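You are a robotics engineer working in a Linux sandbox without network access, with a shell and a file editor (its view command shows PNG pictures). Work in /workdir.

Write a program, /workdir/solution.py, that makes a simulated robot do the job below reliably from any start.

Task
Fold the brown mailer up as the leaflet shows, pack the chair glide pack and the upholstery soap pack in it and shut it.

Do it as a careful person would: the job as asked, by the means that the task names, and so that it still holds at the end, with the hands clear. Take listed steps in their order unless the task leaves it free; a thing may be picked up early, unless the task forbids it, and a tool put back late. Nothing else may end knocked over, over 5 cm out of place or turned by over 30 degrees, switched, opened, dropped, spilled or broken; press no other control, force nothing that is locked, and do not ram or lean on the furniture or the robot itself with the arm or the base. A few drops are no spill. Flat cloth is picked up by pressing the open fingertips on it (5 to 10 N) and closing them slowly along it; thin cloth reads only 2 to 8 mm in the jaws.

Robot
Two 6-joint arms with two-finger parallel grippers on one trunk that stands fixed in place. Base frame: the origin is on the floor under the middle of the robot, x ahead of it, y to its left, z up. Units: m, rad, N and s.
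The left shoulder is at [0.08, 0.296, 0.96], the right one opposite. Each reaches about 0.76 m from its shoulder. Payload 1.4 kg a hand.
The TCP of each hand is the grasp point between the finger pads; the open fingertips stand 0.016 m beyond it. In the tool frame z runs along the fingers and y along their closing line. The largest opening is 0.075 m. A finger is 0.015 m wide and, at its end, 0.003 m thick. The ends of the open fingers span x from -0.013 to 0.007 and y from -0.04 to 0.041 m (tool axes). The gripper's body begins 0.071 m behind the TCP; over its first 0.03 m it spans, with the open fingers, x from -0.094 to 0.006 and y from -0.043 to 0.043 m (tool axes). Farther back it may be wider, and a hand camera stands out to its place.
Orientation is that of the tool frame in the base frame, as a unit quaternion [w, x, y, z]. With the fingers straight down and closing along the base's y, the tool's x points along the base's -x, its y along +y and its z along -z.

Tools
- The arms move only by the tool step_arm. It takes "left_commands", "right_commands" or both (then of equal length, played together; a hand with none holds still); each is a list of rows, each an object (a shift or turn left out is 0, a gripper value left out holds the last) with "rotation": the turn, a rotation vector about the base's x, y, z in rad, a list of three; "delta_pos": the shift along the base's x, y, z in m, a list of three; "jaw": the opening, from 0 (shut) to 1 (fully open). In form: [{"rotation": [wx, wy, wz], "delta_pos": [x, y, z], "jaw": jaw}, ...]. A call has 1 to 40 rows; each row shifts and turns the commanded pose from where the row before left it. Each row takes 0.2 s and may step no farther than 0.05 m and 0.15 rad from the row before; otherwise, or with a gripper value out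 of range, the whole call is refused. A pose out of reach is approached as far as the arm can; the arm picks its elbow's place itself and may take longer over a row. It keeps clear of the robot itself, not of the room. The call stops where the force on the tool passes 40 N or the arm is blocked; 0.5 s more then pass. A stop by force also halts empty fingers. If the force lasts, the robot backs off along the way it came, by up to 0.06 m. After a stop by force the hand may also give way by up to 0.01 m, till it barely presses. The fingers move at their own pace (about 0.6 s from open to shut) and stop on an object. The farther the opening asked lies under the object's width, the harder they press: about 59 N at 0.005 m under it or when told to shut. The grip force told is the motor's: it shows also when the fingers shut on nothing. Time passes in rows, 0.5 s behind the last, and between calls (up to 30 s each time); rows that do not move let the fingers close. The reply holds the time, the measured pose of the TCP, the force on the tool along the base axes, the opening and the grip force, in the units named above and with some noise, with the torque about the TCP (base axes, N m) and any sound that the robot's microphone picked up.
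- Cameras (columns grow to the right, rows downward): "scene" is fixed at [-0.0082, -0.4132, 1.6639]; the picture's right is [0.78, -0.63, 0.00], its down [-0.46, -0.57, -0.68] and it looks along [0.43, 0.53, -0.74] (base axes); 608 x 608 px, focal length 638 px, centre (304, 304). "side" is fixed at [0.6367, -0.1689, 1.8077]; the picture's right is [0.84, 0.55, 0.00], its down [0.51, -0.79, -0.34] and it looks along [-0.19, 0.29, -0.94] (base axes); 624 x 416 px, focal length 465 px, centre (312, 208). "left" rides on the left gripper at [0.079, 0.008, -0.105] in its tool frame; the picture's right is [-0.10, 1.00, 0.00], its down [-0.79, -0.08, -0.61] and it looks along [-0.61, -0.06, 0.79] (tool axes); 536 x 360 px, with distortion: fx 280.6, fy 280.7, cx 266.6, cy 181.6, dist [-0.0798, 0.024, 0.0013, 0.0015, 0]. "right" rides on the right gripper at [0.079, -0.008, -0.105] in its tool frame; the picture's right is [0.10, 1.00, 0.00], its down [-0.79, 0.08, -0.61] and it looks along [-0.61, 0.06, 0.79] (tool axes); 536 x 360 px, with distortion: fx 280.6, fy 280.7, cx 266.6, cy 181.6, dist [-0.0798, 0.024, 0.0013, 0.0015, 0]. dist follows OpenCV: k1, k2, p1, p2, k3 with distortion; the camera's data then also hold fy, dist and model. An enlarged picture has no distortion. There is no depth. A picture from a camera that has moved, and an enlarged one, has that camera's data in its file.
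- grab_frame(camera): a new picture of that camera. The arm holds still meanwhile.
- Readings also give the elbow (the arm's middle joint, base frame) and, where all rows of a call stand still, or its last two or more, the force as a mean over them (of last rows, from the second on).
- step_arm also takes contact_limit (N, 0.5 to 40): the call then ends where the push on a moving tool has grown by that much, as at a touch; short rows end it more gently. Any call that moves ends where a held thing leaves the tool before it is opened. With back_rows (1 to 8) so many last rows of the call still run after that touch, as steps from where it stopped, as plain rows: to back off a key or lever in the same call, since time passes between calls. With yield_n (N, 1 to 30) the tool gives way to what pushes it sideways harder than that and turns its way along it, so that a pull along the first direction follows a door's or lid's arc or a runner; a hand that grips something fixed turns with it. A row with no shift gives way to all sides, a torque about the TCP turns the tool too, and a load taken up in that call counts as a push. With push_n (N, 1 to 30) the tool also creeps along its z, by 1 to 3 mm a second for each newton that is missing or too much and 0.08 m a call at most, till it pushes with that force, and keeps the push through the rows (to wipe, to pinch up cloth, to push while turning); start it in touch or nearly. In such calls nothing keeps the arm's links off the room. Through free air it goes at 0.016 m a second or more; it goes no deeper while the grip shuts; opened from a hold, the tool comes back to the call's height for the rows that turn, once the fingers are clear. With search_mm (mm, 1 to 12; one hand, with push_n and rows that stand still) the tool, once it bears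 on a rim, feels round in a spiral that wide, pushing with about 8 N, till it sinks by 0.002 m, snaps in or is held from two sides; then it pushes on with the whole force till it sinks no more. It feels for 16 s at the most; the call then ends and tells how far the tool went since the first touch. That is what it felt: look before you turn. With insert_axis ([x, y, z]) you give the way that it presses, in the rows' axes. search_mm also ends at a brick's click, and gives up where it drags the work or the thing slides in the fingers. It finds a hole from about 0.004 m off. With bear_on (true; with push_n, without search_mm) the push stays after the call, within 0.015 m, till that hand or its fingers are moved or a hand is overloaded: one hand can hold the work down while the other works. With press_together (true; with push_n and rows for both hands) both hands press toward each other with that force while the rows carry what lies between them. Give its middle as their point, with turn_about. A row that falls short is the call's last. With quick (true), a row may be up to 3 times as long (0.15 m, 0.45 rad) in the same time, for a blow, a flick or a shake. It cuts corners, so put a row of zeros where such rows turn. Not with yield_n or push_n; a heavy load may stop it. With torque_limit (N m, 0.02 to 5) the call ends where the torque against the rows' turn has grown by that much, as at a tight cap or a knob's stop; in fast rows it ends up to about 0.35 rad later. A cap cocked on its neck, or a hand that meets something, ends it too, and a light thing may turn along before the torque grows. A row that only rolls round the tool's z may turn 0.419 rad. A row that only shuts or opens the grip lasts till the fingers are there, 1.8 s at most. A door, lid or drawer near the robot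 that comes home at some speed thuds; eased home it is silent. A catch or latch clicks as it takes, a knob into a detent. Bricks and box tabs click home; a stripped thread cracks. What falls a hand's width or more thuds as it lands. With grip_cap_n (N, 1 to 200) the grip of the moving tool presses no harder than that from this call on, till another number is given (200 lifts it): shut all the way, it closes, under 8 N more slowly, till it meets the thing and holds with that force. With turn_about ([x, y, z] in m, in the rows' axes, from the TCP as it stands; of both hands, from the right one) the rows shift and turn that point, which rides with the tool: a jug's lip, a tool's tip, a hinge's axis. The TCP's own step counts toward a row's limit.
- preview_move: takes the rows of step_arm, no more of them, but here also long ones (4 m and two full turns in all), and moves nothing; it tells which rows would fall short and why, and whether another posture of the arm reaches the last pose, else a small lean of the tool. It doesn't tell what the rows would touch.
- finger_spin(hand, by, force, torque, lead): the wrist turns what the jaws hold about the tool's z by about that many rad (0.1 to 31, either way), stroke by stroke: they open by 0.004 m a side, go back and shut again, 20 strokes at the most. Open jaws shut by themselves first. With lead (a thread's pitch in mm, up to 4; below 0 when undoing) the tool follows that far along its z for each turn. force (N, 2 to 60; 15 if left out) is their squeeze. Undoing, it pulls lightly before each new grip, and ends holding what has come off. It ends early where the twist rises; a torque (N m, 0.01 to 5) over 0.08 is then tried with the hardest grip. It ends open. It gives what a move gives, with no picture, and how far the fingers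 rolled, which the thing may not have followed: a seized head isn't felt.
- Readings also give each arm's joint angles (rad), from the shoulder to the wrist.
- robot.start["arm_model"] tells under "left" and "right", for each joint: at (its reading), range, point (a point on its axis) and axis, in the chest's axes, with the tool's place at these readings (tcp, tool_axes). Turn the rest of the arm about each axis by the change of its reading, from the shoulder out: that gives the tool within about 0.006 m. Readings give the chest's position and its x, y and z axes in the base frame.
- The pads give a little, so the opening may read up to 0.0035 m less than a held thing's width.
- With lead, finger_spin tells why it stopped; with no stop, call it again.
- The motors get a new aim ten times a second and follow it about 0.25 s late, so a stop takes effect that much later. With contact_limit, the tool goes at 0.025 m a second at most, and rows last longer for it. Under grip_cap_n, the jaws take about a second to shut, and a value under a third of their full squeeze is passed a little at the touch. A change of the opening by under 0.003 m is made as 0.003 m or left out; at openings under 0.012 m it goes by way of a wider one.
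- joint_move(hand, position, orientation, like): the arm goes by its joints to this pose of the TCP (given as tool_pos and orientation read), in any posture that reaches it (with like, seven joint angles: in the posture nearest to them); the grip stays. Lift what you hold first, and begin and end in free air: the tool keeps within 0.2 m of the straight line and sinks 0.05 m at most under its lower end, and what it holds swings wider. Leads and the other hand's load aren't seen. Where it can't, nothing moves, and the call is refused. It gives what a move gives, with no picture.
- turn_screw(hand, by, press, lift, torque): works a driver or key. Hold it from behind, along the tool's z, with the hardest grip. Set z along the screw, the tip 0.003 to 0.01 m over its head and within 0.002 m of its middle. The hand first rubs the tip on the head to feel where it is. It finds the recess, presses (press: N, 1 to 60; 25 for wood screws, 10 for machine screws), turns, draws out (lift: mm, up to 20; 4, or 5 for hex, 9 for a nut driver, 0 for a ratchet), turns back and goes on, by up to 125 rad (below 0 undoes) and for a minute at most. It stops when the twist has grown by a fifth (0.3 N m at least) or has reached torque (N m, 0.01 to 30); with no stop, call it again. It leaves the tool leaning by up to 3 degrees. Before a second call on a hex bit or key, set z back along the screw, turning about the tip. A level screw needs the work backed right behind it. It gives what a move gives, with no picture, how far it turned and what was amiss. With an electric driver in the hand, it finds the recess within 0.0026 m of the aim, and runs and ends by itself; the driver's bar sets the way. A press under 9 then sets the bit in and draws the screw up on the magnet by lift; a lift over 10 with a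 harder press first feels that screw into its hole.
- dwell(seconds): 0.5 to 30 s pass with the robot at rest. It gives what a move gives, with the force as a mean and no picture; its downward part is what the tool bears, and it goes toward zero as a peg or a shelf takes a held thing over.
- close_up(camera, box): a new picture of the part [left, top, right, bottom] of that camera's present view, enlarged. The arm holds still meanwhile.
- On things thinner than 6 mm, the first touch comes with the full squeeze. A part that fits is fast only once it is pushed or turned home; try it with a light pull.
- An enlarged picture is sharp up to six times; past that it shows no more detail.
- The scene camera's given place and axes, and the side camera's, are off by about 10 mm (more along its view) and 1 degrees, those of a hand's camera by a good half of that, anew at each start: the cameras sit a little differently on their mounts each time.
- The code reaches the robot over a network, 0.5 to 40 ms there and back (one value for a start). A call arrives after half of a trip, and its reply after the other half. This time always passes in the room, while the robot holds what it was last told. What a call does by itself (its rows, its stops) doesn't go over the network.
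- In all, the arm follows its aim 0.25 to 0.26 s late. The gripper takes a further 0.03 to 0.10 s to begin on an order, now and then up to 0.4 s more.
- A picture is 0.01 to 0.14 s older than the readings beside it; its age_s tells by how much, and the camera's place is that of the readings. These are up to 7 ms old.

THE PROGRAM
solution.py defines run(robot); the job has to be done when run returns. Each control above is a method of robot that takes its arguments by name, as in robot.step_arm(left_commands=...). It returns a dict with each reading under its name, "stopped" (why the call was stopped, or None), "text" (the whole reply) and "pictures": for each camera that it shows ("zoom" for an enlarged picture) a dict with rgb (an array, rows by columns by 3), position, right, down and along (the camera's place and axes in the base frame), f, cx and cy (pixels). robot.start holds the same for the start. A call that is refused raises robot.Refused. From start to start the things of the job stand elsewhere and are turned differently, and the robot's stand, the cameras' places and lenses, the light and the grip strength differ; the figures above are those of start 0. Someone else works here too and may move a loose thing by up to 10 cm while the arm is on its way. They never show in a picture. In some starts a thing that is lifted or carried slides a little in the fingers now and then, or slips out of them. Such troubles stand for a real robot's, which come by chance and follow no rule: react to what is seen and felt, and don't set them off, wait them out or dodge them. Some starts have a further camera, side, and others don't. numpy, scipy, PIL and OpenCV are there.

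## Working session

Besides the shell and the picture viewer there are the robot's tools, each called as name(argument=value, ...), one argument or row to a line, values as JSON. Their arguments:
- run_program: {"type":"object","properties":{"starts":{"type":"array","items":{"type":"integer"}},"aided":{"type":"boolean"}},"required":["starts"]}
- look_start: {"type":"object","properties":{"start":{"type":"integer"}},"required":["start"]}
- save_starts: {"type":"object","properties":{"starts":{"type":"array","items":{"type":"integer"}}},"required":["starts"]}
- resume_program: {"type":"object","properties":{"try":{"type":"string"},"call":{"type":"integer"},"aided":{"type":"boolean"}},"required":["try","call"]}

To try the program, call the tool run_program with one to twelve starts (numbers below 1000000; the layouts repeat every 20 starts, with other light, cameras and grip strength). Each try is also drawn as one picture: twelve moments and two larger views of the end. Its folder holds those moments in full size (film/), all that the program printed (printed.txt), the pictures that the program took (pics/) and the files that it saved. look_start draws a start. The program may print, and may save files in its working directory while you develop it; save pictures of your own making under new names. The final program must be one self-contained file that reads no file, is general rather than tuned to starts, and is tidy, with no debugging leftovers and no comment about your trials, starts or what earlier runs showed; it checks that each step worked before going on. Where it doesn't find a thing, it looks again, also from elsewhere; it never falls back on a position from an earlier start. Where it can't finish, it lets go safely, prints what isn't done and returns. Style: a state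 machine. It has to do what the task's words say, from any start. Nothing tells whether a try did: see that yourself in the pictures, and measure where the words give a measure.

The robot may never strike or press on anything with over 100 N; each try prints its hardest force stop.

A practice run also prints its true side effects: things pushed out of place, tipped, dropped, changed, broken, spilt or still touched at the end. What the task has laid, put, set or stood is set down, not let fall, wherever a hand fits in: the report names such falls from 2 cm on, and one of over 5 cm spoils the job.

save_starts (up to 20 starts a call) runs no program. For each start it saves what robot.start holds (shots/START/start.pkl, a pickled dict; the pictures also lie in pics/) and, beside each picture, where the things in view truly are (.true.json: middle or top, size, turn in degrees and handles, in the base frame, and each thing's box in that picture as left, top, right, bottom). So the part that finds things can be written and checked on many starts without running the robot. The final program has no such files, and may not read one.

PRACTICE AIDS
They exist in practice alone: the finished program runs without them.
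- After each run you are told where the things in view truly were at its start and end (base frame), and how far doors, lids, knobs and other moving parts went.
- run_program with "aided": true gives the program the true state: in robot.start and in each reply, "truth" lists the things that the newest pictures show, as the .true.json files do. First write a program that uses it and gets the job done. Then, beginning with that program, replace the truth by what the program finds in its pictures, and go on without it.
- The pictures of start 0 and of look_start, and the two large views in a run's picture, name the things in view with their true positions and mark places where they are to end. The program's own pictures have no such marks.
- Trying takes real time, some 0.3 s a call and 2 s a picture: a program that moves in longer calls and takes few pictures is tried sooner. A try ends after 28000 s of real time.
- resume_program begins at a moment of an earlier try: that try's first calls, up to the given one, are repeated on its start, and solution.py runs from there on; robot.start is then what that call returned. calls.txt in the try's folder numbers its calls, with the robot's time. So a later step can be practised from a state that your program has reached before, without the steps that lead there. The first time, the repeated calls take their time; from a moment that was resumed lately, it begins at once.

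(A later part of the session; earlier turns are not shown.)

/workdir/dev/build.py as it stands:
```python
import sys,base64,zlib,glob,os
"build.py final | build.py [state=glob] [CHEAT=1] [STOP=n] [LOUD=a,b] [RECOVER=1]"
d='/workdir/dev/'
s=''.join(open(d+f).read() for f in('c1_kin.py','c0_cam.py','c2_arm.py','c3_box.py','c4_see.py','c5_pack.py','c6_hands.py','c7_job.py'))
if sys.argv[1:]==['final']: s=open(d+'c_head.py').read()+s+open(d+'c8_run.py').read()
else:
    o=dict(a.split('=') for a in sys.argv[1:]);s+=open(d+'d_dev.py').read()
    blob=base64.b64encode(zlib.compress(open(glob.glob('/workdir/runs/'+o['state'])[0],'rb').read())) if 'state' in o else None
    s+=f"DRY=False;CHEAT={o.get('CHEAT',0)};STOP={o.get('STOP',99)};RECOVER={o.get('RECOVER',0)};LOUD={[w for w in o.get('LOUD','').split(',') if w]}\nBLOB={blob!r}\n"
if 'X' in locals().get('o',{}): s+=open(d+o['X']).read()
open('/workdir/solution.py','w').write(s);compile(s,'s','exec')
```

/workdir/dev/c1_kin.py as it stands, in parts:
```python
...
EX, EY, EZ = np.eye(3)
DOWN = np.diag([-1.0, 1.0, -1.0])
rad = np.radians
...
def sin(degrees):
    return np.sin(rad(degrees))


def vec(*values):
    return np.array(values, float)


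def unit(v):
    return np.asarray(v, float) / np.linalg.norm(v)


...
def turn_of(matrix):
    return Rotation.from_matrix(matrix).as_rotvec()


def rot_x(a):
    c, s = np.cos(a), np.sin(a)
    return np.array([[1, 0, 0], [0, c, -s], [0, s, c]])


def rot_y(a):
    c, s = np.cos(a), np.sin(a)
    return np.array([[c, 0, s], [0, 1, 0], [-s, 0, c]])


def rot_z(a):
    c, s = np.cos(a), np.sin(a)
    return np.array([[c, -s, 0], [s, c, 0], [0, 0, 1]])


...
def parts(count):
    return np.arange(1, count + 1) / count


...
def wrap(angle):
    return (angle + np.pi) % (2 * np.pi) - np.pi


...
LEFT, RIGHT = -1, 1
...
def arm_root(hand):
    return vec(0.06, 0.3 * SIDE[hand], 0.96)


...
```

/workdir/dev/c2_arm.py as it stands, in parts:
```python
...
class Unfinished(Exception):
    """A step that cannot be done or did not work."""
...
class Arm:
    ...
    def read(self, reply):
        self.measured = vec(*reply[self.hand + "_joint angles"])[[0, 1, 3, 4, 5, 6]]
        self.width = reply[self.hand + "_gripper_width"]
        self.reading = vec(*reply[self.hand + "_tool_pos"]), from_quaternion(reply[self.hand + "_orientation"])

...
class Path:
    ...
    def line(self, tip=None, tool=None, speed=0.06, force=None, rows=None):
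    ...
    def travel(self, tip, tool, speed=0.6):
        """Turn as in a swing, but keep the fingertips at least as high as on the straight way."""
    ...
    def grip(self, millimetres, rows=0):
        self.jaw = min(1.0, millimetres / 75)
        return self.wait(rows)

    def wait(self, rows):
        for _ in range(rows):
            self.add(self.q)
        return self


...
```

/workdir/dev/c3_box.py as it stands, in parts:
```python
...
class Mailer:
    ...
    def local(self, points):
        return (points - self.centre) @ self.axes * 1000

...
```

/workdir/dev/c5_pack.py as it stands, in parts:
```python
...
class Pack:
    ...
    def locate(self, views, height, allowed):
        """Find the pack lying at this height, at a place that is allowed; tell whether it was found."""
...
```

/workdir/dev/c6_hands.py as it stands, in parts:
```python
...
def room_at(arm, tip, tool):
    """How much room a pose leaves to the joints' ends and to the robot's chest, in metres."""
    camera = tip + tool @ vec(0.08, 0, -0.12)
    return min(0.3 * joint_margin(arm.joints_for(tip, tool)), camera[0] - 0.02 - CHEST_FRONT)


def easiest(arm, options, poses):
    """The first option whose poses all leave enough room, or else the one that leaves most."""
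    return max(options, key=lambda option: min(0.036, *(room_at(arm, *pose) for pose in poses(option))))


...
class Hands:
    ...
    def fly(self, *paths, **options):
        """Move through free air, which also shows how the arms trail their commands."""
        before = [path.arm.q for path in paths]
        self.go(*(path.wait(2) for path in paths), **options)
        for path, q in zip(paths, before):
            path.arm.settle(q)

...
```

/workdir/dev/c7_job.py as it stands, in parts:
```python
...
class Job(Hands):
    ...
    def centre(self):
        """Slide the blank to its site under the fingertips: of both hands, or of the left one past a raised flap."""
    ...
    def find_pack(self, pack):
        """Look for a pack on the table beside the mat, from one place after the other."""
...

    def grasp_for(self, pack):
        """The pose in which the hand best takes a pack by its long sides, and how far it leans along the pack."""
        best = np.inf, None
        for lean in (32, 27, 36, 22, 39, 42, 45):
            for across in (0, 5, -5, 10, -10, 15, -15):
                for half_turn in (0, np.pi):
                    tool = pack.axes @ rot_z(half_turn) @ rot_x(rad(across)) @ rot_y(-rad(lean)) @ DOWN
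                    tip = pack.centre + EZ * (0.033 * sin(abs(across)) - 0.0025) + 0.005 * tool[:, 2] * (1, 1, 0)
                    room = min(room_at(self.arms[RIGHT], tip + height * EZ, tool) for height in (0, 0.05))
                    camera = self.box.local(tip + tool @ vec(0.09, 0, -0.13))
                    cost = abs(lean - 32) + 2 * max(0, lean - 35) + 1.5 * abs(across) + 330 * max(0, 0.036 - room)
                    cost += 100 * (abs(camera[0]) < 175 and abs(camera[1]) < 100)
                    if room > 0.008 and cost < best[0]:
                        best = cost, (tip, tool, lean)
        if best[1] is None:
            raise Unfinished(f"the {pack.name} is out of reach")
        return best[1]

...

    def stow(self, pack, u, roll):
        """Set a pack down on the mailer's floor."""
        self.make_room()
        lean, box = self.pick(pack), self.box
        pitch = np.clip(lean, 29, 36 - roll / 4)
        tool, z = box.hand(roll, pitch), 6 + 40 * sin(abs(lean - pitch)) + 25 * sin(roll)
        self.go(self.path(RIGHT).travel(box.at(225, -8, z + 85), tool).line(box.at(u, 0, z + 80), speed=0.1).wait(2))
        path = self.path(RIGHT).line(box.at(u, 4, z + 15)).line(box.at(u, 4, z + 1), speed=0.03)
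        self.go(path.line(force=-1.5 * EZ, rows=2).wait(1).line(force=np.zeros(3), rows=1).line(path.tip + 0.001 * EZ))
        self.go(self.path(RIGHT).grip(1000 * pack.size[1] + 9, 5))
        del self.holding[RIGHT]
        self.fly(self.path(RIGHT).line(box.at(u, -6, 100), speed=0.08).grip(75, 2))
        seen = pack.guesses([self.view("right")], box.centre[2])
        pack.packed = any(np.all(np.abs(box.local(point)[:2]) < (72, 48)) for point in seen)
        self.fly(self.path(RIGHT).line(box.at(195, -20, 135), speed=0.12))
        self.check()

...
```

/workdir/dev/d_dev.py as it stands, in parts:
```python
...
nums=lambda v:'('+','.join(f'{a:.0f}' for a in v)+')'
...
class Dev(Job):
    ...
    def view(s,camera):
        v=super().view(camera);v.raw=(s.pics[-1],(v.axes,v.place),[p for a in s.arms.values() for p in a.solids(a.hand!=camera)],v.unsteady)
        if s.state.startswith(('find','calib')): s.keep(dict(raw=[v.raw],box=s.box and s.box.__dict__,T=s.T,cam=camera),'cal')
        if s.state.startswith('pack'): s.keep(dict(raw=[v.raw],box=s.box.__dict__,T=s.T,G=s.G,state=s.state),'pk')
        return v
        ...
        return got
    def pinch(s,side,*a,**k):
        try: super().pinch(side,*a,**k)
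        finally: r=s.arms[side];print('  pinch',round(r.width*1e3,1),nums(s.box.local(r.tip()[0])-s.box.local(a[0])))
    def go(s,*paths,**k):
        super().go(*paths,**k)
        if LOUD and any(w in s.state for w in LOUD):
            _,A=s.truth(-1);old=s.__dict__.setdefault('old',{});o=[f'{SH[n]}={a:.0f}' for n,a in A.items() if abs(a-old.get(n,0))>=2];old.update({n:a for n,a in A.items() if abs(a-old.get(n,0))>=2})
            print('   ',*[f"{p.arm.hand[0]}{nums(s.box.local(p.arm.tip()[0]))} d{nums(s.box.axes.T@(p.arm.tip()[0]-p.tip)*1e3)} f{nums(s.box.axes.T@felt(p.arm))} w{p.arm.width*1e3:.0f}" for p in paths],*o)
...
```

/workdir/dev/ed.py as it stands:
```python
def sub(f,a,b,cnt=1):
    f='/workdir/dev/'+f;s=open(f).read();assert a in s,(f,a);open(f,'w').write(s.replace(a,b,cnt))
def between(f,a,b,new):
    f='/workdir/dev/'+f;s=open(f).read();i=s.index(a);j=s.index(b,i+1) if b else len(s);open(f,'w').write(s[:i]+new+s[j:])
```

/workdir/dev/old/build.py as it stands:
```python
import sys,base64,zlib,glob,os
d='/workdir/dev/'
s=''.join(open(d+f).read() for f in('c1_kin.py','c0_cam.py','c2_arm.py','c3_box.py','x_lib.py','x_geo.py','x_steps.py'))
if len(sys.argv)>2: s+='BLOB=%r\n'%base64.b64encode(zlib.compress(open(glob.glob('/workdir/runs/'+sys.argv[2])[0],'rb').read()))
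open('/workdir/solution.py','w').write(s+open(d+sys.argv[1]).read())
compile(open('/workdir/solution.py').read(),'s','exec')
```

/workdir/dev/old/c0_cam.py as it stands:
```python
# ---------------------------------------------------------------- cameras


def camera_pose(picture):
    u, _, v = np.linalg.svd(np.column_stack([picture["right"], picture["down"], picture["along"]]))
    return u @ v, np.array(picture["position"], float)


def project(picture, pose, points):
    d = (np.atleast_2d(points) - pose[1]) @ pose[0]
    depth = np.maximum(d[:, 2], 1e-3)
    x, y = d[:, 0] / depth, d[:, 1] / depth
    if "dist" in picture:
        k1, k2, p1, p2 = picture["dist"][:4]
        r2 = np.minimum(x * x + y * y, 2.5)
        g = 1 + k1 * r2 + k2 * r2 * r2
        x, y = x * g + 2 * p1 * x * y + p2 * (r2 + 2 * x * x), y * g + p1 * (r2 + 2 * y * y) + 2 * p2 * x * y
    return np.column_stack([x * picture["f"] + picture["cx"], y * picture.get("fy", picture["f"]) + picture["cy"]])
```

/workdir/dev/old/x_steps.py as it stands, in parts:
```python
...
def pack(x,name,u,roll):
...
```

```bash
cd /workdir/dev; python3 - <<'E'
s=open('c7_job.py').read()
a=s.index('    def grasp_for');b=s.index('    def stow')
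s=s[:a]+'''    def grasp_for(self, pack, least_room):
        """The pose in which the hand best takes a pack by its long sides and its lean along the pack, or None."""
        best = np.inf, None
        for lean, across, half_turn in product((32, 27, 36, 22, 39, 42), (0, 4, -4, 8, -8, 12, -12), (0, np.pi)):
            tool = pack.axes @ rot_z(half_turn) @ rot_x(rad(across)) @ rot_y(-rad(lean)) @ DOWN
            tip = pack.centre + EZ * (0.033 * sin(abs(across)) - 0.0025) + 0.005 * tool[:, 2] * (1, 1, 0)
            room = min(room_at(self.arms[RIGHT], tip + height * EZ, tool) for height in (0, 0.05))
            camera = self.box.local(tip + tool @ vec(0.09, 0, -0.13))
            cost = abs(lean - 32) + 2 * max(0, lean - 35) + 1.5 * abs(across) + 330 * max(0, 0.036 - room)
            if room > least_room and cost < best[0] and np.any(np.abs(camera[:2]) > (175, 100)):
                best = cost, (tip, tool, lean)
        return best[1]

    def turn_pack(self, pack):
        """Press both fingertips on a pack that lies crosswise, and twist it to point at the right shoulder."""
        away = unit((pack.centre - arm_root("right")) * (1, 1, 0))
        heading = np.arctan2(away[1], away[0])
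        off = wrap(2 * (heading - np.arctan2(pack.axes[1, 0], pack.axes[0, 0]))) / 2
        twist = np.sign(off) * max(0, abs(off) - rad(25))
        first = heading + np.sign(off) * rad(40) - twist
        top = pack.centre + EZ * (pack.size[2] / 2 + 0.003)

        def pose(f, lean):
            return top - 0.025 * f * away, rot_z(first + f * twist) @ rot_y(-rad(lean)) @ DOWN

        lean = easiest(self.arms[RIGHT], (20, 26, 32, 38, 44), lambda lean: [pose(0, lean), pose(1, lean)])
        tip, tool = pose(0, lean)
        self.fly(self.path(RIGHT).grip(45).travel(tip + 0.045 * EZ, tool))
        path = self.path(RIGHT).line(tip, speed=0.04).line(force=-4 * EZ, rows=3)
        for f in parts(14):
            path.line(*pose(f, lean), force=-4 * EZ - 2 * away, rows=1)
        self.go(path.wait(2).line(force=np.zeros(3), rows=2).line(path.tip + 0.06 * EZ))

    def pick(self, pack):
        """Take a pack up; give the lean of the hand that holds it."""
        arm, height = self.arms[RIGHT], self.box.centre[2]
        self.find_pack(pack)
        for _ in range(6):
            grasp = self.grasp_for(pack, 0.025)
            if grasp is None:
                self.turn_pack(pack)
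                self.find_pack(pack)
                continue
            self.fly(self.path(RIGHT).grip(75).travel(grasp[0] + 0.055 * EZ, grasp[1]))
            expected = pack.centre
            if not pack.locate([self.view("right")], height, lambda point: np.linalg.norm(point - expected) < 0.15):
                self.find_pack(pack)
                continue
            grasp = self.grasp_for(pack, 0.008)
            if grasp and np.linalg.norm(pack.centre - expected) < 0.02:
                break
        else:
            raise Unfinished(f"the {pack.name} cannot be taken hold of")
        tip, tool, lean = grasp
        if np.linalg.norm(turn_of(tool @ arm.tip(planned=True)[1].T)) > 0.3:
            self.fly(self.path(RIGHT).travel(tip + 0.055 * EZ, tool))
        self.go(self.path(RIGHT).line(tip + 0.025 * EZ, tool).line(tip, speed=0.04).wait(2))
        self.go(self.path(RIGHT).grip(0, 7), grip_cap_n=30)
        self.holding[RIGHT] = "pack"
        if abs(arm.width + 0.001 - pack.size[1]) > 0.005:
            raise Unfinished(f"the {pack.name} was missed")
        self.go(self.path(RIGHT).line(tip + 0.055 * EZ))
        return lean

'''+s[b:]
open('c7_job.py','w').write(s)
from ed import *
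sub('d_dev.py',"    def pinch(s,side","""    def grasp_for(s,pack,least):
        g=super().grasp_for(pack,least);t=s.T.get(pack.name);o=''
        if t and s.G: o='err'+nums(1e3*pack.axes.T@(pack.centre-s.G[0]@vec(*t['centre'])-s.G[1]))+' y%.0f'%np.degrees(wrap(2*(np.arctan2(pack.axes[1,0],pack.axes[0,0])-rad(t['yaw'])-np.arctan2(s.G[0][1,0],s.G[0][0,0])))/2)
        print('  pack',pack.centre[:2],round(np.degrees(np.arctan2(pack.axes[1,0],pack.axes[0,0]))),'fit%.2f'%pack.fit,g and g[2],o);return g
    def pinch(s,side""")
E
python3 build.py state='083*/255.state' LOUD=pack,wing,tuck,shut
```

```text
(no output)
```

resume_program(
  try="083_start10",
  call=255,
  aided=true,
)

```text
start 10: the program ran to its end; ended at 1133 s after 115 calls; force stops 0; side effects: none; picture: runs/084_start10/film.png
truly, at the start (base frame, m): brown mailer middle [0.357, 0.26, 0.741], turned -91.0 degrees; chair glide pack middle [0.608, -0.143, 0.749], turned 125.0 degrees; brown mailer inside top [0.361, 0.26, 0.743], turned -91.0 degrees; upholstery soap pack middle [0.599, -0.032, 0.749], turned 128.0 degrees; brown mailer left outer wall middle [0.358, 0.385, 0.741], turned to -0.0 degrees (shut 90.0, open 0.0); brown mailer left front ear middle [0.271, 0.376, 0.741], turned to -0.0 degrees (shut 90.0, open 0.0); brown mailer left wall top middle [0.358, 0.42, 0.741], turned to 0.0 degrees (shut 90.0, open 0.0); brown mailer front wall middle [0.269, 0.261, 0.741], turned to 0.0 degrees (shut 90.0, open 0.0); brown mailer left back ear middle [0.444, 0.374, 0.741], turned to 0.0 degrees (shut 90.0, open 0.0); brown mailer back wall middle [0.445, 0.259, 0.741], turned to -0.0 degrees (shut 90.0, open 0.0); brown mailer left inner wall middle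 [0.359, 0.454, 0.741], turned to 0.0 degrees (shut 90.0, open 0.0); brown mailer left lid wing middle [0.532, 0.363, 0.741], turned to 0.0 degrees (shut 90.0, open 0.0); brown mailer right outer wall middle [0.355, 0.135, 0.741], turned to -0.0 degrees (shut 90.0, open 0.0); brown mailer lid middle [0.531, 0.258, 0.741], turned to -0.0 degrees (shut 90.0, open 0.0); brown mailer right front ear middle [0.269, 0.146, 0.741], turned to -0.0 degrees (shut 90.0, open 0.0); brown mailer right back ear middle [0.442, 0.144, 0.741], turned to 0.0 degrees (shut 90.0, open 0.0)
truly, at the end (base frame, m): brown mailer middle [0.425, 0.219, 0.741], turned -89.0 degrees; chair glide pack middle [0.421, 0.26, 0.752], turned -180.0 degrees; brown mailer inside top [0.429, 0.219, 0.743], turned -89.0 degrees; upholstery soap pack middle [0.426, 0.191, 0.752], turned -176.0 degrees; brown mailer left wall top middle [0.423, 0.309, 0.805], turned to 86.6 degrees (shut 90.0, open 0.0); brown mailer right wall top middle [0.426, 0.129, 0.805], turned to 88.6 degrees (shut 90.0, open 0.0); brown mailer left outer wall middle [0.423, 0.312, 0.773], turned to 89.6 degrees (shut 90.0, open 0.0); brown mailer left lid wing middle [0.423, 0.301, 0.783], turned to 89.0 degrees (shut 90.0, open 0.0); brown mailer right outer wall middle [0.426, 0.125, 0.773], turned to 89.6 degrees (shut 90.0, open 0.0); brown mailer left front ear middle [0.391, 0.308, 0.772], turned to 89.5 degrees (shut 90.0, open 0.0); brown mailer right lid wing middle [0.426, 0.137, 0.783], turned to 90.5 degrees (shut 90.0, open 0.0); brown mailer right front ear middle [0.395, 0.128, 0.772], turned to 90.0 degrees (shut 90.0, open 0.0); brown mailer left inner wall middle [0.423, 0.305, 0.774], turned to 92.7 degrees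 (shut 90.0, open 0.0); brown mailer right inner wall middle [0.426, 0.132, 0.774], turned to 91.6 degrees (shut 90.0, open 0.0); brown mailer left back ear middle [0.454, 0.309, 0.771], turned to 89.5 degrees (shut 90.0, open 0.0); brown mailer right back ear middle [0.457, 0.129, 0.771], turned to 90.0 degrees (shut 90.0, open 0.0)
truly, parts that move: brown mailer left outer wall turns from 90 (shut) to 0 (open) degrees: -0 at the start, -1.6 to 90.2 on the way, 89.6 at the end; brown mailer left front ear turns from 90 (shut) to 0 (open) degrees: -0 at the start, -0 to 167.2 on the way, 89.5 at the end; brown mailer left wall top turns from 90 (shut) to 0 (open) degrees: 0 at the start, 0 to 154.5 on the way, 86.6 at the end; brown mailer front wall turns from 90 (shut) to 0 (open) degrees: 0 at the start, 0 to 90.1 on the way, 89.4 at the end; brown mailer left back ear turns from 90 (shut) to 0 (open) degrees: 0 at the start, -11.1 to 157.4 on the way, 89.5 at the end; brown mailer back wall turns from 90 (shut) to 0 (open) degrees: -0 at the start, -0.6 to 141.5 on the way, 90.9 at the end; brown mailer left inner wall turns from 90 (shut) to 0 (open) degrees: 0 at the start, 0 to 106.8 on the way, 92.7 at the end; brown mailer left lid wing turns from 90 (shut) to 0 (open) degrees: 0 at the start, 0 to 148.4 on the way, 89 at the end
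) w51
    r(48,65,200) d(0,-2,-4) f(1,-0,0) w2 T=4
  pinch 1.9 (0,-2,-4)
    r(46,72,178) d(-2,-3,9) f(-7,7,-2) w2 B=86 L=-12 T=96
    r(109,7,204) d(-2,0,-1) f(4,-3,1) w38 B=90 L=1 T=56 li=94
    r(194,-21,133) d(-1,-1,-2) f(0,0,1) w0
  look65 233/291 moved(-4,0)y-0.1 T=56 | err(-3,-2)y0.8 tilt1 lw:83
[21] fold the right wing call 322 t1008
    r(146,76,152) d(-1,-1,-2) f(0,0,1) w0
    r(50,48,131) d(3,6,4) f(-1,1,0) w0 L=-6 rw=152
    r(128,-16,161) d(-2,1,4) f(-0,0,-0) w0 rw=91
    r(194,-19,135) d(-1,1,-0) f(0,-0,1) w0 L=-1
  look66 272/332 moved(-1,2)y0.5 T=51 rw=90 | err(-3,-1)y0.3 tilt1 rw:91 lw:83
[22] shut the lid call 330 t1042
    l(-88,-14,43) d(-3,1,0) f(0,-1,-0) w9
    l(-86,-58,110) d(2,9,5) f(0,-3,2) w32
    l(-194,-21,134) d(1,-1,-1) f(-0,0,1) w0
  look67 541/628 moved(2,1)y-0.4  | err(-1,0)y-0.1 
    r(126,-13,113) d(1,-1,-3) f(0,-0,0) w0
    r(92,-0,66) d(1,-0,0) f(-0,0,-14) w0
    l(-2,57,227) d(-2,0,1) f(0,0,0) w53 rt=86
    l(-2,39,195) d(-2,-3,-1) f(0,1,-0) w56 L=2 T=72 ri=94
    l(-2,31,185) d(-3,-1,-2) f(0,0,-1) w59 L=6 T=79
    l(-2,20,174) d(-4,-1,-3) f(0,-0,-1) w59 L=10 T=85
    l(-1,15,167) d(-4,3,-0) f(1,0,-1) w59 L=13 T=89
    l(-2,3,155) d(-6,1,-1) f(1,0,-2) w59 L=20 T=92
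    l(-1,-5,143) d(-6,0,-2) f(1,0,-2) w59 L=27 T=94
    l(-0,-11,135) d(-6,-2,-1) f(1,1,-3) w56 L=30 lw=86
    l(0,-9,129) d(-6,1,1) f(1,1,-4) w54 T=103
    l(0,-11,119) d(-5,3,3) f(1,1,-5) w51 L=38 T=109
    l(0,-12,112) d(-5,4,3) f(1,1,-6) w52 L=42 T=111
    l(2,-13,102) d(-4,3,1) f(1,-0,-4) w54 L=48 T=114 lw=88
    l(1,-17,98) d(-3,-1,1) f(1,0,-6) w54 L=55 T=112
    l(-0,-21,91) d(-4,-8,-2) f(1,1,-6) w54 L=63 T=108
    l(0,-21,89) d(-4,-12,-2) f(1,1,-6) w57 T=105
    l(-0,-23,84) d(-4,-19,-4) f(1,1,-6) w57 L=70
    l(-0,-25,76) d(-4,-25,-11) f(0,1,-3) w57 L=78 T=99
    l(0,-25,75) d(-4,-28,-14) f(0,1,-2) w57 rt=88
    l(-0,-26,71) d(-4,-31,-17) f(0,0,-0) w57 L=82 T=97 ri=92
    l(-1,-27,71) d(-2,-18,-12) f(-0,-1,-0) w63
    l(-1,-37,74) d(-3,-23,-13) f(-0,-1,0) w68
    l(-1,-41,77) d(-4,-25,-12) f(0,-0,0) w72
    l(-0,-34,75) d(-3,-15,-10) f(0,1,0) w72
    l(1,-31,72) d(-2,-7,-7) f(-0,0,-0) w72 L=84
    l(1,-31,68) d(-1,1,-4) f(-0,-1,-1) w72 L=88 T=92
    l(2,-31,67) d(-1,-0,-5) f(-0,-1,-2) w72
    l(2,-28,160) d(-0,3,-1) f(0,-1,1) w72
    r(105,-6,107) d(-4,1,2) f(1,-0,1) w0
    r(195,-21,135) d(-0,-1,0) f(-0,-0,0) w0
    l(-196,-19,134) d(-1,1,-1) f(-0,0,1) w0
  look68 542/610 moved(-0,-0)y0.2 L=87 | err(0,-0)y0.1 
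RESULT None
calls 370 t1132 real 380
```

```bash
cd /workdir/dev; head -62 ../runs/084_start10/printed.txt | cut -c1-170
```

```text
[18] pack the upholstery soap pack call 256 t797
    r(227,-106,187) d(-0,-0,-3) f(0,0,1) w75
  pack [ 0.605 -0.033] -51 fit0.81 None err(3,3,0) y1
    r(280,65,62) d(-2,-2,-4) f(-0,-0,1) w45
    r(279,44,77) d(-1,2,-4) f(0,-0,1) w45
    r(227,-104,190) d(-1,2,-0) f(-0,0,1) w75
  pack [ 0.606 -0.031] -44 fit0.74 None err(2,5,0) y5
    r(277,68,60) d(-2,-1,-6) f(0,-1,2) w45
    r(278,46,77) d(-2,2,-4) f(0,-1,1) w45
    r(229,-106,190) d(2,0,0) f(-0,-0,-0) w75
  pack [ 0.601 -0.03 ] -43 fit0.77 None err(-0,4,0) y1
    r(276,64,61) d(-2,-1,-5) f(-0,-1,1) w45
    r(276,42,78) d(-1,2,-3) f(0,-1,1) w45
    r(229,-106,190) d(2,1,-0) f(-0,0,1) w75
  pack [ 0.604 -0.032] -39 fit0.78 None err(4,6,0) y3
    r(280,65,65) d(-0,-2,-1) f(-0,0,0) w45
    r(279,44,77) d(-1,2,-4) f(0,-1,1) w45
    r(227,-105,191) d(0,1,1) f(-0,0,0) w75
  pack [ 0.595 -0.036] -27 fit0.75 27 err(5,5,0) y4
    r(278,57,66) d(-3,-2,-2) f(0,1,1) w75
  pack [ 0.593 -0.041] -31 fit0.79 22 err(5,1,0) y-0
    r(283,52,14) d(-1,-3,0) f(0,1,-0) w75
    r(283,53,12) d(-1,-2,-1) f(0,0,0) w46
    r(283,53,59) d(-1,-2,-10) f(-0,-1,2) w46
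    r(26,-3,87) d(-1,-3,-4) f(-0,-0,1) w46
    r(26,0,17) d(-1,-4,5) f(-1,1,-2) w46
    r(26,0,17) d(-1,-4,5) f(-1,1,-2) w54
    r(27,-6,100) d(0,0,-0) f(-0,0,0) w75
    r(193,-20,135) d(-2,0,0) f(-0,0,0) w75
    r(193,-20,136) d(-2,0,1) f(0,0,1) w0
  look60 308/394 moved(1,-1)y-0.1  | err(1,1)y0.6 
[19] fold the left wing call 289 t892
    r(89,-51,81) d(-2,-1,-2) f(0,-0,0) w38
    r(89,-21,41) d(-1,-4,-2) f(-0,0,-0) w9 rt=82
  pinch 8.7 (-1,-4,-2)
    r(96,-18,40) d(6,-1,-3) f(-1,0,-10) w9
    l(-194,-21,136) d(1,-1,1) f(-0,0,0) w0
  look61 266/322 moved(7,3)y-1.2  | err(1,-2)y0.4 tilt1 
    l(-146,80,153) d(-1,-2,-1) f(0,-0,0) w0
    l(-51,46,132) d(-3,4,5) f(1,2,-1) w0 L=-6 lw=148
    l(-131,-10,157) d(-1,5,-1) f(-1,-3,1) w0 lw=88
    l(-196,-21,135) d(-1,-1,-0) f(-0,0,0) w0 L=-2
  look62 288/350 moved(1,1)y-0.7 lw=92 | err(1,-1)y-0.3 lw:88
[20] fold the tuck flap call 303 t943
    r(89,-18,41) d(7,0,-2) f(-2,0,-1) w9
    r(82,-69,105) d(-3,2,0) f(0,-0,0) w32 ri=96
    r(195,-20,133) d(0,0,-2) f(0,-0,1) w0
  look63 463/582 moved(-1,1)y-0.2  | err(0,1)y0.5 
    l(-92,-49,83) d(-1,1,0) f(-0,-0,1) w38
    l(-92,-16,44) d(-2,1,1) f(0,0,-0) w9 lw=83 lt=86
  pinch 8.7 (-2,1,1)
    l(-89,-18,42) d(1,-1,-1) f(-0,-0,-10) w9
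  look64 179/258 moved(-1,-2)y1.0 T=7 rw=7 | err(-5,-3)y0.9 tilt2 rw:-0 lw:83
    r(111,67,234) d(-0,0,1) f(-0,0,1) w51
    r(48,65,200) d(0,-2,-4) f(1,-0,0) w2 T=4
  pinch 1.9 (0,-2,-4)
    r(46,72,178) d(-2,-3,9) f(-7,7,-2) w2 B=86 L=-12 T=96
    r(109,7,204) d(-2,0,-1) f(4,-3,1) w38 B=90 L=1 T=56 li=94
    r(194,-21,133) d(-1,-1,-2) f(0,0,1) w0
  look65 233/291 moved(-4,0)y-0.1 T=56 | err(-3,-2)y0.8 tilt1 lw:83
[21] fold the right wing call 322 t1008
    r(146,76,152) d(-1,-1,-2) f(0,0,1) w0
```

View /workdir/runs/084_start10/film.png

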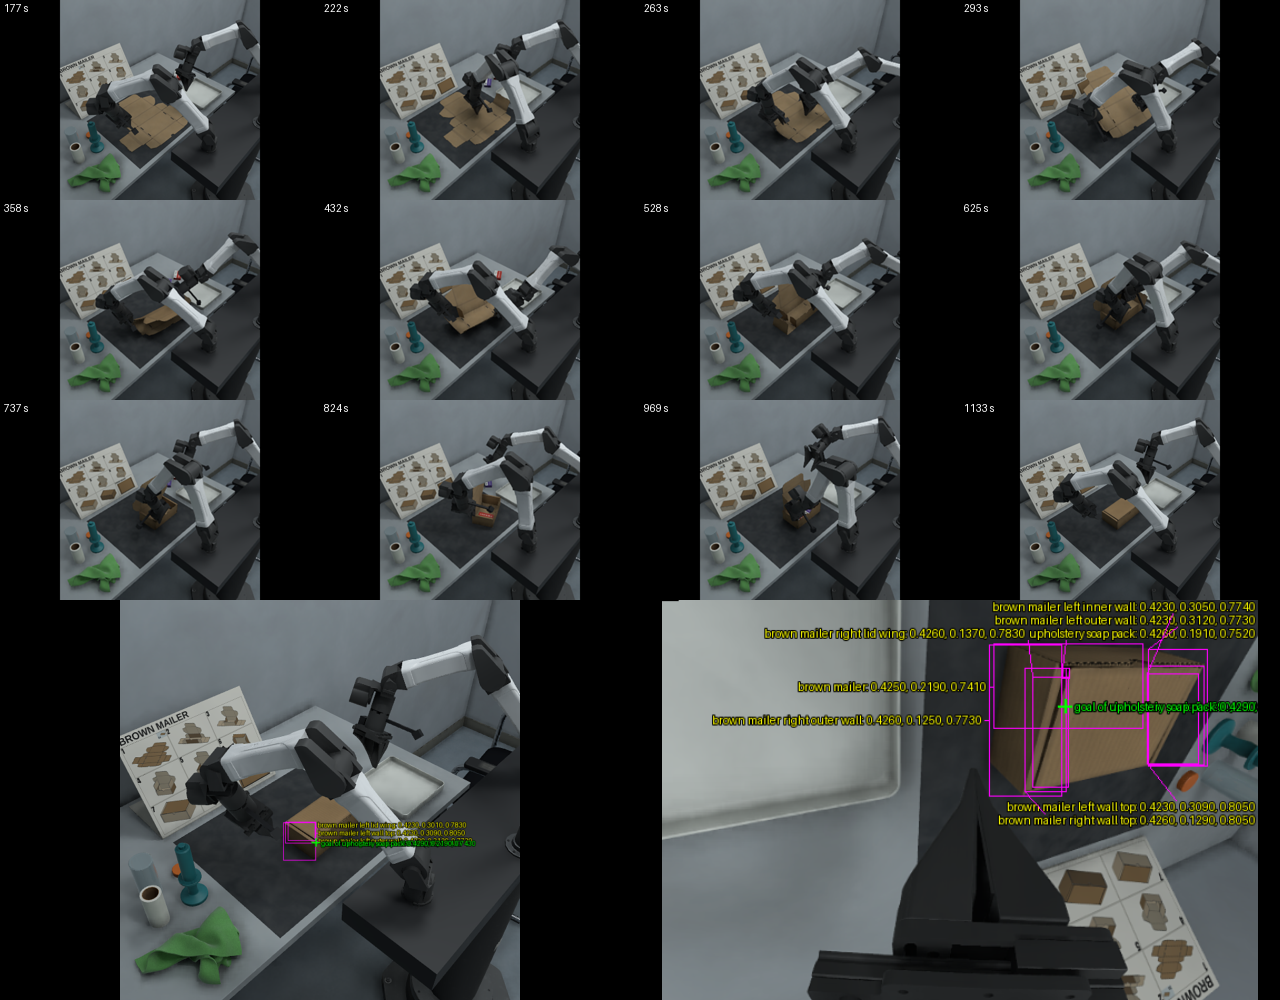

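```bash
cd /workdir/dev; cat c4_see.py c0_cam.py; sed -n 1,84p c1_kin.py
```

```text
# ------------------------------------------------------- finding the mailer

PLAN_STEP = 0.004
PLAN = np.stack(np.meshgrid(np.arange(-0.05, 0.95, PLAN_STEP), np.arange(-0.45, 0.8, PLAN_STEP), indexing="ij"), -1)
MAT_SIZE = vec(0.42, 0.49)
STENCIL_ORIGIN = vec(230, 125)


def make_rim():
    """Points along every panel's outline, with the way out of the panel and the panel's number."""
    rim = []
    for number, name in enumerate(PANELS):
        outline = PANELS[name][3]
        if cv2.contourArea(outline.astype(np.float32), True) < 0:
            outline = outline[::-1]
        for loop in [outline] + (list(np.array(SLOTS)) if name == "base" else []):
            for a, b in zip(loop, np.roll(loop, -1, 0)):
                count = int(np.linalg.norm(b - a) / 4)
                out = unit(b - a)[::-1] * (1, -1)
                rim += [(*(a + (b - a) * (k + 0.5) / count), *out, number) for k in range(count)]
    rim = np.array(rim)
    return rim[:, :2], rim[:, 2:4], rim[:, 4].astype(int)


def make_stencil():
    """The flat blank drawn at a millimetre a pixel, each panel with its number."""
    stencil = np.full((420, 460), -1, np.int32)
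    for number, panel in enumerate(PANELS.values()):
        cv2.fillPoly(stencil, [np.round(panel[3] + STENCIL_ORIGIN).astype(np.int32)], number)
    for slot in SLOTS:
        cv2.fillPoly(stencil, [np.round(slot + STENCIL_ORIGIN).astype(np.int32)], -1)
    return stencil


def carried_by(crease, name):
    return name is not None and (name == crease or carried_by(crease, PANELS[name][0]))


RIM, RIM_OUT, RIM_PANEL = make_rim()
STENCIL = make_stencil()
OUTLINE = np.array([(*point, 0) for point, out in zip(RIM, RIM_OUT)
                    if STENCIL[tuple(np.round(point + 3 * out + STENCIL_ORIGIN).astype(int)[::-1].clip(0, (419, 459)))] < 0])
CARRIES = np.array([[carried_by(crease, name) for crease in CREASES] for name in PANELS])


def from_above(view, image, height):
    """The image as it lies on a level plane."""
    points = np.dstack([PLAN, np.full(PLAN.shape[:2], height)])
    return sample(image * view.free, view.pixels(points)) * (view.depths(points) > 0.05)


def find_blank(view, height):
    """The flat blank that best fits the brown in this view."""
    brown = from_above(view, 2 * view.card - 1, height).astype(np.float32)
    best = -np.inf, None
    for yaw in rad(np.arange(0, 360, 6)):
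        shape = np.zeros((161, 161), np.float32)
        for polygon in Mailer(np.zeros(3), rot_z(yaw)).polygons():
            cv2.fillPoly(shape, [np.round(polygon[:, 1::-1] / PLAN_STEP + 80).astype(np.int32)], 1)
        fit = cv2.filter2D(brown, -1, shape / shape.sum(), borderType=cv2.BORDER_CONSTANT)
        if fit.max() > best[0]:
            best = fit.max(), Mailer(vec(*PLAN.reshape(-1, 2)[fit.argmax()], height), rot_z(yaw))
    return best[1]


def find_mat(views, blank):
    """The middle of the dark mat on which the blank lies."""
    votes = np.zeros(PLAN.shape[:2], np.float32)
    for view in views:
        card = view.light[(view.card > 0.9) & (view.free > 0)]
        if len(card) > 500:
            dark = np.clip((0.7 - view.light / np.median(card)) * 5, -1, 1)
            votes += from_above(view, dark * (view.card < 0.05), blank.centre[2])
    x, y = np.meshgrid(*[np.arange(-75, 76) * PLAN_STEP] * 2, indexing="ij")
    beyond = np.maximum(np.abs(x) - MAT_SIZE[0] / 2, np.abs(y) - MAT_SIZE[1] / 2)
    border = -np.sign(beyond) * (np.abs(beyond) < 0.03) * (x > -MAT_SIZE[0] / 2)
    score = cv2.filter2D(np.tanh(votes), -1, border.astype(np.float32), borderType=cv2.BORDER_CONSTANT)
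    score[(np.abs(PLAN - blank.centre[:2]) > MAT_SIZE / 2).any(-1)] = -np.inf
    return vec(*PLAN.reshape(-1, 2)[score.argmax()], blank.centre[2])


def card_depths(view, frames, pixels, own):
    """How far away each pixel's ray first meets a panel other than its own."""
    rays = view.rays(pixels)
    nearest = np.full(len(rays), np.inf)
    for number, (axes, origin) in enumerate(frames):
        eye, ways = (view.place - origin) @ axes, rays @ axes
        depth = np.clip((THICK / 2000 - eye[2]) / (ways[:, 2] + 1e-9), -5, 5)
        spots = np.clip((eye[:2] + ways[:, :2] * depth[:, None]) * 1000 + STENCIL_ORIGIN + 0.5, 0, (459, 419))
        hit = (STENCIL[spots[:, 1].astype(int), spots[:, 0].astype(int)] == number) & (depth > 0) & (own != number)
        nearest[hit] = np.minimum(nearest[hit], depth[hit])
    return nearest


class Edges:
    """The edges of the mailer that a view should show: against the room, or against other card."""

    def __init__(self, view, box, panels=np.ones(len(PANELS), bool)):
        frames = [box.frame(name) for name in PANELS]
        rim, rim_out, panel = (part[panels[RIM_PANEL]] for part in (RIM, RIM_OUT, RIM_PANEL))
        axes = np.array([frame[0] for frame in frames])[panel]
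        origins = np.array([frame[1] for frame in frames])[panel]
        facing = ((view.place - origins) * axes[..., 2]).sum(1)
        points = origins + np.einsum("nij,nj->ni", axes, np.c_[rim, THICK * (facing > 0)]) / 1000
        out = np.einsum("nij,nj->ni", axes[..., :2], rim_out)
        pixels, depth = view.pixels(points), view.depths(points)
        along = view.pixels(points + 1e-4 * np.cross(out, axes[..., 2])) - pixels
        normals = along[:, ::-1] * (1, -1) / (np.linalg.norm(along, axis=1)[:, None] + 1e-12)
        normals *= np.sign(((view.pixels(points + 1e-4 * out) - pixels) * normals).sum(1))[:, None]
        behind = card_depths(view, frames, pixels + 3 * normals, panel)
        before = card_depths(view, frames, pixels - 2 * normals, panel)
        keep = (np.abs(facing) > 0.12 * depth) & (depth > 0.04) & (sample(view.free, pixels) > 0.99)
        keep &= (behind > depth + 0.015) & (before > depth - 0.004)
        self.view, self.points, self.pixels, self.normals = view, points[keep], pixels[keep], normals[keep]
        self.panel, self.outer = panel[keep], np.isinf(behind[keep])

        # How far each edge moves across itself in the picture when its point moves in the room.
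        aside = (self.normals * (self.pixels - view.middle)).sum(1)[:, None]
        pull = (view.f * self.normals @ view.axes[:, :2].T - aside * view.axes[:, 2]) / depth[keep, None]
        hinges = [(np.cross(frames[n][0] @ PANELS[name][2], frames[n][0][:, 2]),
                   frames[n][1] + frames[n][0] @ PANELS[name][1] / 1000) for n, name in enumerate(PANELS) if n]
        by_crease = np.array([np.cross(self.points - point, pull) @ axis for axis, point in hinges]).T
        self.by_box = np.c_[pull, np.cross(self.points - box.centre, pull), rad(by_crease) * CARRIES[self.panel]]
        self.by_camera = -np.cross(self.points - view.place, pull)

    def seek(self, reach):
        """The offset to the best edge in the picture within reach of each point, and whether there is one."""
        view, rows = self.view, np.arange(len(self.pixels))
        steps = np.arange(-np.ceil(reach.max(initial=2)) - 1.5, np.ceil(reach.max(initial=2)) + 1.6, 0.5)
        line = self.pixels[:, None] + steps[:, None] * self.normals[:, None]
        card, tint, light, free = (sample(image, line) for image in (view.card, view.tint, view.light, view.free))

        def drop(profile):
            return profile[:, :-4] - profile[:, 4:]

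        outer = np.where(reach[:, None] > 3.5, drop(card) / 0.2, drop(tint) / 4)
        inner = np.abs(drop(np.log(light + 1))) / 0.05 * (np.minimum(card[:, :-4], card[:, 4:]) > 0.3)
        strength = np.where(self.outer[:, None], outer, inner) * (np.minimum(free[:, :-4], free[:, 4:]) > 0.99)
        steps = steps[2:-2]
        near = np.exp(-0.5 * (steps / reach[:, None]) ** 2) * (np.abs(steps) <= reach[:, None])
        best = np.clip((strength * near ** (reach[:, None] > 3.5) * (near > 0)).argmax(1), 1, len(steps) - 2)
        for _ in range(2):
            best = np.clip(best + np.sign(strength[rows, best + 1] - strength[rows, best - 1]).astype(int)
                           * (np.maximum(strength[rows, best + 1], strength[rows, best - 1]) > strength[rows, best]),
                           1, len(steps) - 2)
        a, b, c = (strength[rows, best + k] for k in (-1, 0, 1))
        found = (b > 1) & (b >= a) & (b >= c) & (a != 0) & (c != 0)
        return steps[best] + 0.25 * np.clip((a - c) / (a - 2 * b + c - 1e-9), -2, 2), found


def fit_edges(box, views, doubts, camera_doubt):
    """Bring the mailer's edges onto those in the views; each column of doubts is a way in which it may be off."""
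    size = len(doubts)
    prior = block_diag(doubts, camera_doubt * np.diag(np.repeat([view.unsteady for view in views], 3)))
    total = np.zeros(prior.shape[1])
    for shrink in (1, 0.7, 0.5, 0.3, 0.2, 0.1, 0.05, 0, 0):
        slopes, offsets, weights, scales = [], [], [], []
        for n, view in enumerate(views):
            edges = Edges(view, box)
            slope = np.zeros((len(edges.pixels), len(prior)))
            slope[:, :size], slope[:, size + 3 * n:size + 3 * n + 3] = edges.by_box, edges.by_camera
            slopes.append(slope @ prior)
            reach = np.clip(2 * shrink * np.linalg.norm(slopes[-1], axis=1), 2.5, 30)
            offset, found = edges.seek(reach)
            offsets.append(offset)
            weights.append(found * np.where(edges.outer, 1.0, 0.4 * (reach < 12)))
            scales.append(reach / 4)
        slope, offset, weight, scale = (np.concatenate(part) for part in (slopes, offsets, weights, scales))
        step = np.zeros(len(total))
        for _ in range(5):
            trust = 0.15 * weight / (scale ** 2 + (offset - slope @ step) ** 2)
            step = np.linalg.solve(slope.T @ (slope * trust[:, None]) + np.eye(len(total)),
                                   slope.T @ (trust * offset) - total)
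        total += step
        step = prior @ step
        box = box.moved(step[:3], step[3:6])
        box = box.bent({name: box.angles[name] + change for name, change in zip(CREASES, step[6:])})
        for n, view in enumerate(views):
            view.axes = turn(step[size + 3 * n:size + 3 * n + 3]) @ view.axes
    return box


def edge_support(box, views):
    """How many of the outer edge points lie on an edge in the views, and how many there are."""
    met = count = 0
    for view in views:
        edges = Edges(view, box)
        offset, found = edges.seek(np.full(len(edges.pixels), 3.0))
        met += (found & (np.abs(offset) < 2) & edges.outer).sum()
        count += edges.outer.sum()
    return met, count


def brown_score(views):
    """A function that tells how well a mailer covers the brown in the views."""
    evidence = [view.evidence(view.card) for view in views]

    def score(box):
        polygons = box.polygons()
        return sum(view.overlap(seen, polygons) for view, seen in zip(views, evidence))

    return score


def fit_outline(box, score, loose, reach):
    """Slide the mailer and bend its loose creases till it covers the brown."""
    def changed(values):
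        bends = {name: box.angles[name] + change for name, change in zip(loose, values[3:])}
        return box.moved(vec(*values[:2], 0), EZ * values[2]).bent(bends)

    steps = np.r_[reach, reach, 5 * reach, np.full(len(loose), 12)]
    return changed(climb(lambda values: score(changed(values)) - 30 * np.log1p((values / steps) ** 2).sum(),
                         0 * steps, steps, 3)[0])


def blank_in_view(blank, view):
    """The flat blank as this one view places it, or None."""
    blank = fit_outline(blank, brown_score([view]), [], 0.024)
    doubts = np.eye(6 + len(CREASES), 6) * np.repeat([0.012, 0.06], 3)
    blank = fit_edges(fit_edges(blank, [view], doubts, 0), [view], doubts, 0)
    met, count = edge_support(blank, [view])
    return blank if met > max(100, 0.7 * count) else None


def best_angle(box, views, score, name):
    """The angle of one crease that agrees best with the brown and with the edges in the views."""
    carried = CARRIES[:, CREASES.index(name)]

    def agreement(angle):
        bent = box.bent({name: angle})
        total = score(bent) / 10 - 1.5 * np.log1p(((angle - box.angles[name]) / 10) ** 2)
        for view in views:
            edges = Edges(view, bent, carried)
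            offset, found = edges.seek(np.full(len(edges.pixels), 3.0))
            total += (found * np.exp(-(offset / 2.5) ** 2) - 0.4).sum()
        return total

    return max(box.angles[name] % 4 + np.arange(-4, 124, 4), key=agreement)


def doubts_about(fixed, scale):
    """The ways in which a mailer that is roughly in place may be off."""
    doubts = np.diag(np.r_[0.004 * scale, 0.004 * scale, 0.0005, 0.003, 0.003, 0.03 * scale,
                           [3.0 * scale * (name not in fixed) for name in CREASES]])
    for side in NAME.values():
        top, inner = (6 + CREASES.index(f"{side} {part}") for part in ("top", "inner"))
        doubts[[top, inner], inner] = vec(-5, 5) * doubts[inner, inner]
    return doubts


def fit_mailer(box, views, moved, fixed):
    """The mailer as the views show it, starting from what is expected, or None."""
    score, fits = brown_score(views), []
    free = [name for name in CREASES if name not in fixed and "inner" not in name]
    for loose, reach in (([name for name in free if name in moved or name == "back"], 0.006), (free, 0.024)):
        found = fit_edges(fit_outline(box, score, loose, reach), views, doubts_about(fixed, 1), 0.004)
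        for name in moved:
            found = found.bent({name: best_angle(found, views, score, name)})
        found = fit_edges(found, views, doubts_about(fixed, 0.6), 0.002)
        met, count = edge_support(found, views)
        fits.append((met / max(count, 60), Mailer(vec(*found.centre[:2], box.centre[2]), rot_z(found.yaw), found.angles)))
        if fits[-1][0] > 0.8:
            break
    support, found = max(fits, key=lambda fit: fit[0])
    return found if support > 0.62 else None


# ---------------------------------------------------------------- pictures


def camera_pose(picture):
    u, _, v = np.linalg.svd(np.column_stack([picture["right"], picture["down"], picture["along"]]))
    return u @ v, np.array(picture["position"], float)


def undistorted(picture):
    """The picture as a plain pinhole would give it, and where it has content."""
    rgb = np.asarray(picture["rgb"], np.float32)
    if picture.get("dist") is None:
        return rgb, np.ones(rgb.shape[:2], bool)
    f, cx, cy = picture["f"], picture["cx"] - 0.5, picture["cy"] - 0.5
    lens = np.array([[f, 0, cx], [0, picture.get("fy", f), cy], [0, 0, 1]])
    plain = np.array([[f, 0, cx], [0, f, cy], [0, 0, 1]])
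    maps = cv2.initUndistortRectifyMap(lens, vec(*picture["dist"]), None, plain, rgb.shape[1::-1], cv2.CV_32FC1)
    content = cv2.remap(np.ones(rgb.shape[:2], np.float32), *maps, cv2.INTER_LINEAR) > 0.99
    return cv2.remap(rgb, *maps, cv2.INTER_LINEAR, borderMode=cv2.BORDER_REPLICATE), content


def blurred(image, width):
    return cv2.GaussianBlur(np.asarray(image, np.float32), (0, 0), width)


class View:
    """A picture with its colour cast taken out, the pose of its camera, and what the robot hides in it."""

    def __init__(self, picture, pose, robot_parts=(), unsteady=1.0):
        self.axes, self.place = pose
        self.unsteady = unsteady
        self.f, self.middle = picture["f"], vec(picture["cx"], picture["cy"])
        rgb, content = undistorted(picture)
        logs = np.log(blurred(rgb, 1.2) + 4)
        cast = logs - logs[..., 2:]
        plain = np.abs(cast[..., 0] - np.percentile(cast[..., 0], 25)) < 0.08
        white = np.median(cast[plain], axis=0)
        rgb, cast = rgb / np.exp(white), cast - white
        self.warm, self.green = cast[..., 0], cast[..., 1]
        card = (self.warm > 0.25) & (self.green > 0.35 * self.warm) & (self.green < 0.85 * self.warm)
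        self.card = blurred(card & (self.warm < 1.1), 1.0)
        self.tint = blurred(rgb[..., 0] - rgb[..., 2], 0.8)
        self.light = blurred(rgb[..., 0] * 0.5 + rgb[..., 1] * 0.5, 0.7) + 4
        hidden = np.zeros(content.shape, np.uint8)
        for part in robot_parts:
            part = part[self.depths(part) > 0.015]
            if len(part) > 2:
                cv2.fillConvexPoly(hidden, cv2.convexHull(self.corners(part)), 1)
        self.free = (content & (cv2.dilate(hidden, np.ones((13, 13))) == 0)).astype(np.float32)

    def depths(self, points):
        return (points - self.place) @ self.axes[:, 2]

    def pixels(self, points):
        local = (points - self.place) @ self.axes
        return self.f * local[..., :2] / np.maximum(local[..., 2:], 0.01) + self.middle

    def corners(self, points, scale=1.0):
        return np.clip(self.pixels(points) * scale, -9000, 9000).astype(np.int32)

    def rays(self, pixels):
        """The ways from the camera through the pixels, each one metre deep."""
        flat = (pixels - self.middle) / self.f
        return flat @ self.axes[:, :2].T + self.axes[:, 2]

    def evidence(self, mask):
        """In half size: 1 where the mask holds, -1 where it does not, 0 where the robot is in the way."""
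        return cv2.resize((2 * mask - 1) * self.free, None, fx=0.5, fy=0.5, interpolation=cv2.INTER_AREA)

    def overlap(self, evidence, polygons):
        drawn = np.zeros(evidence.shape, np.uint8)
        for polygon in polygons:
            cv2.fillPoly(drawn, [self.corners(polygon, 4.0) - 4], 1, shift=3)
        return float(evidence[drawn > 0].sum())


def sample(image, pixels):
    return map_coordinates(image, [pixels[..., 1] - 0.5, pixels[..., 0] - 0.5], order=1)


def climb(score, start, steps, halvings):
    """Change one value at a time, in ever smaller steps, while the score grows."""
    values, best = vec(*start), score(vec(*start))
    for scale in 0.5 ** np.arange(halvings):
        for _ in range(10):
            before = best
            for step in np.vstack([np.diag(steps), -np.diag(steps)]) * scale:
                got = score(values + step)
                if got > best:
                    values, best = values + step, got
            if best == before:
                break
    return values, best


import re
from functools import partial
from itertools import product

import cv2
import numpy as np
from scipy.linalg import block_diag
from scipy.ndimage import map_coordinates
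from scipy.spatial.transform import Rotation

# ---------------------------------------------------------------- geometry

HALF_PI = np.pi / 2
EX, EY, EZ = np.eye(3)
DOWN = np.diag([-1.0, 1.0, -1.0])
rad = np.radians


def cos(degrees):
    return np.cos(rad(degrees))


def sin(degrees):
    return np.sin(rad(degrees))


def vec(*values):
    return np.array(values, float)


def unit(v):
    return np.asarray(v, float) / np.linalg.norm(v)


def turn(rotvec):
    return cv2.Rodrigues(np.asarray(rotvec, float))[0]


def turn_of(matrix):
    return Rotation.from_matrix(matrix).as_rotvec()


def rot_x(a):
    c, s = np.cos(a), np.sin(a)
    return np.array([[1, 0, 0], [0, c, -s], [0, s, c]])


def rot_y(a):
    c, s = np.cos(a), np.sin(a)
    return np.array([[c, 0, s], [0, 1, 0], [-s, 0, c]])


def rot_z(a):
    c, s = np.cos(a), np.sin(a)
    return np.array([[c, -s, 0], [s, c, 0], [0, 0, 1]])


def tool_axes(fingers, camera):
    """Tool axes from the way of the fingers and the side on which the camera stands."""
    z = unit(fingers)
    x = unit(camera - z * (camera @ z))
    return np.column_stack([x, np.cross(z, x), z])


def parts(count):
    return np.arange(1, count + 1) / count


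def sweep(first, last, count):
    return first + (last - first) * parts(count)


def from_quaternion(q):
    return Rotation.from_quat([q[1], q[2], q[3], q[0]]).as_matrix()


def wrap(angle):
    return (angle + np.pi) % (2 * np.pi) - np.pi


# -------------------------------------------------------------- kinematics

LEFT, RIGHT = -1, 1
NAME = {LEFT: "left", RIGHT: "right"}
```

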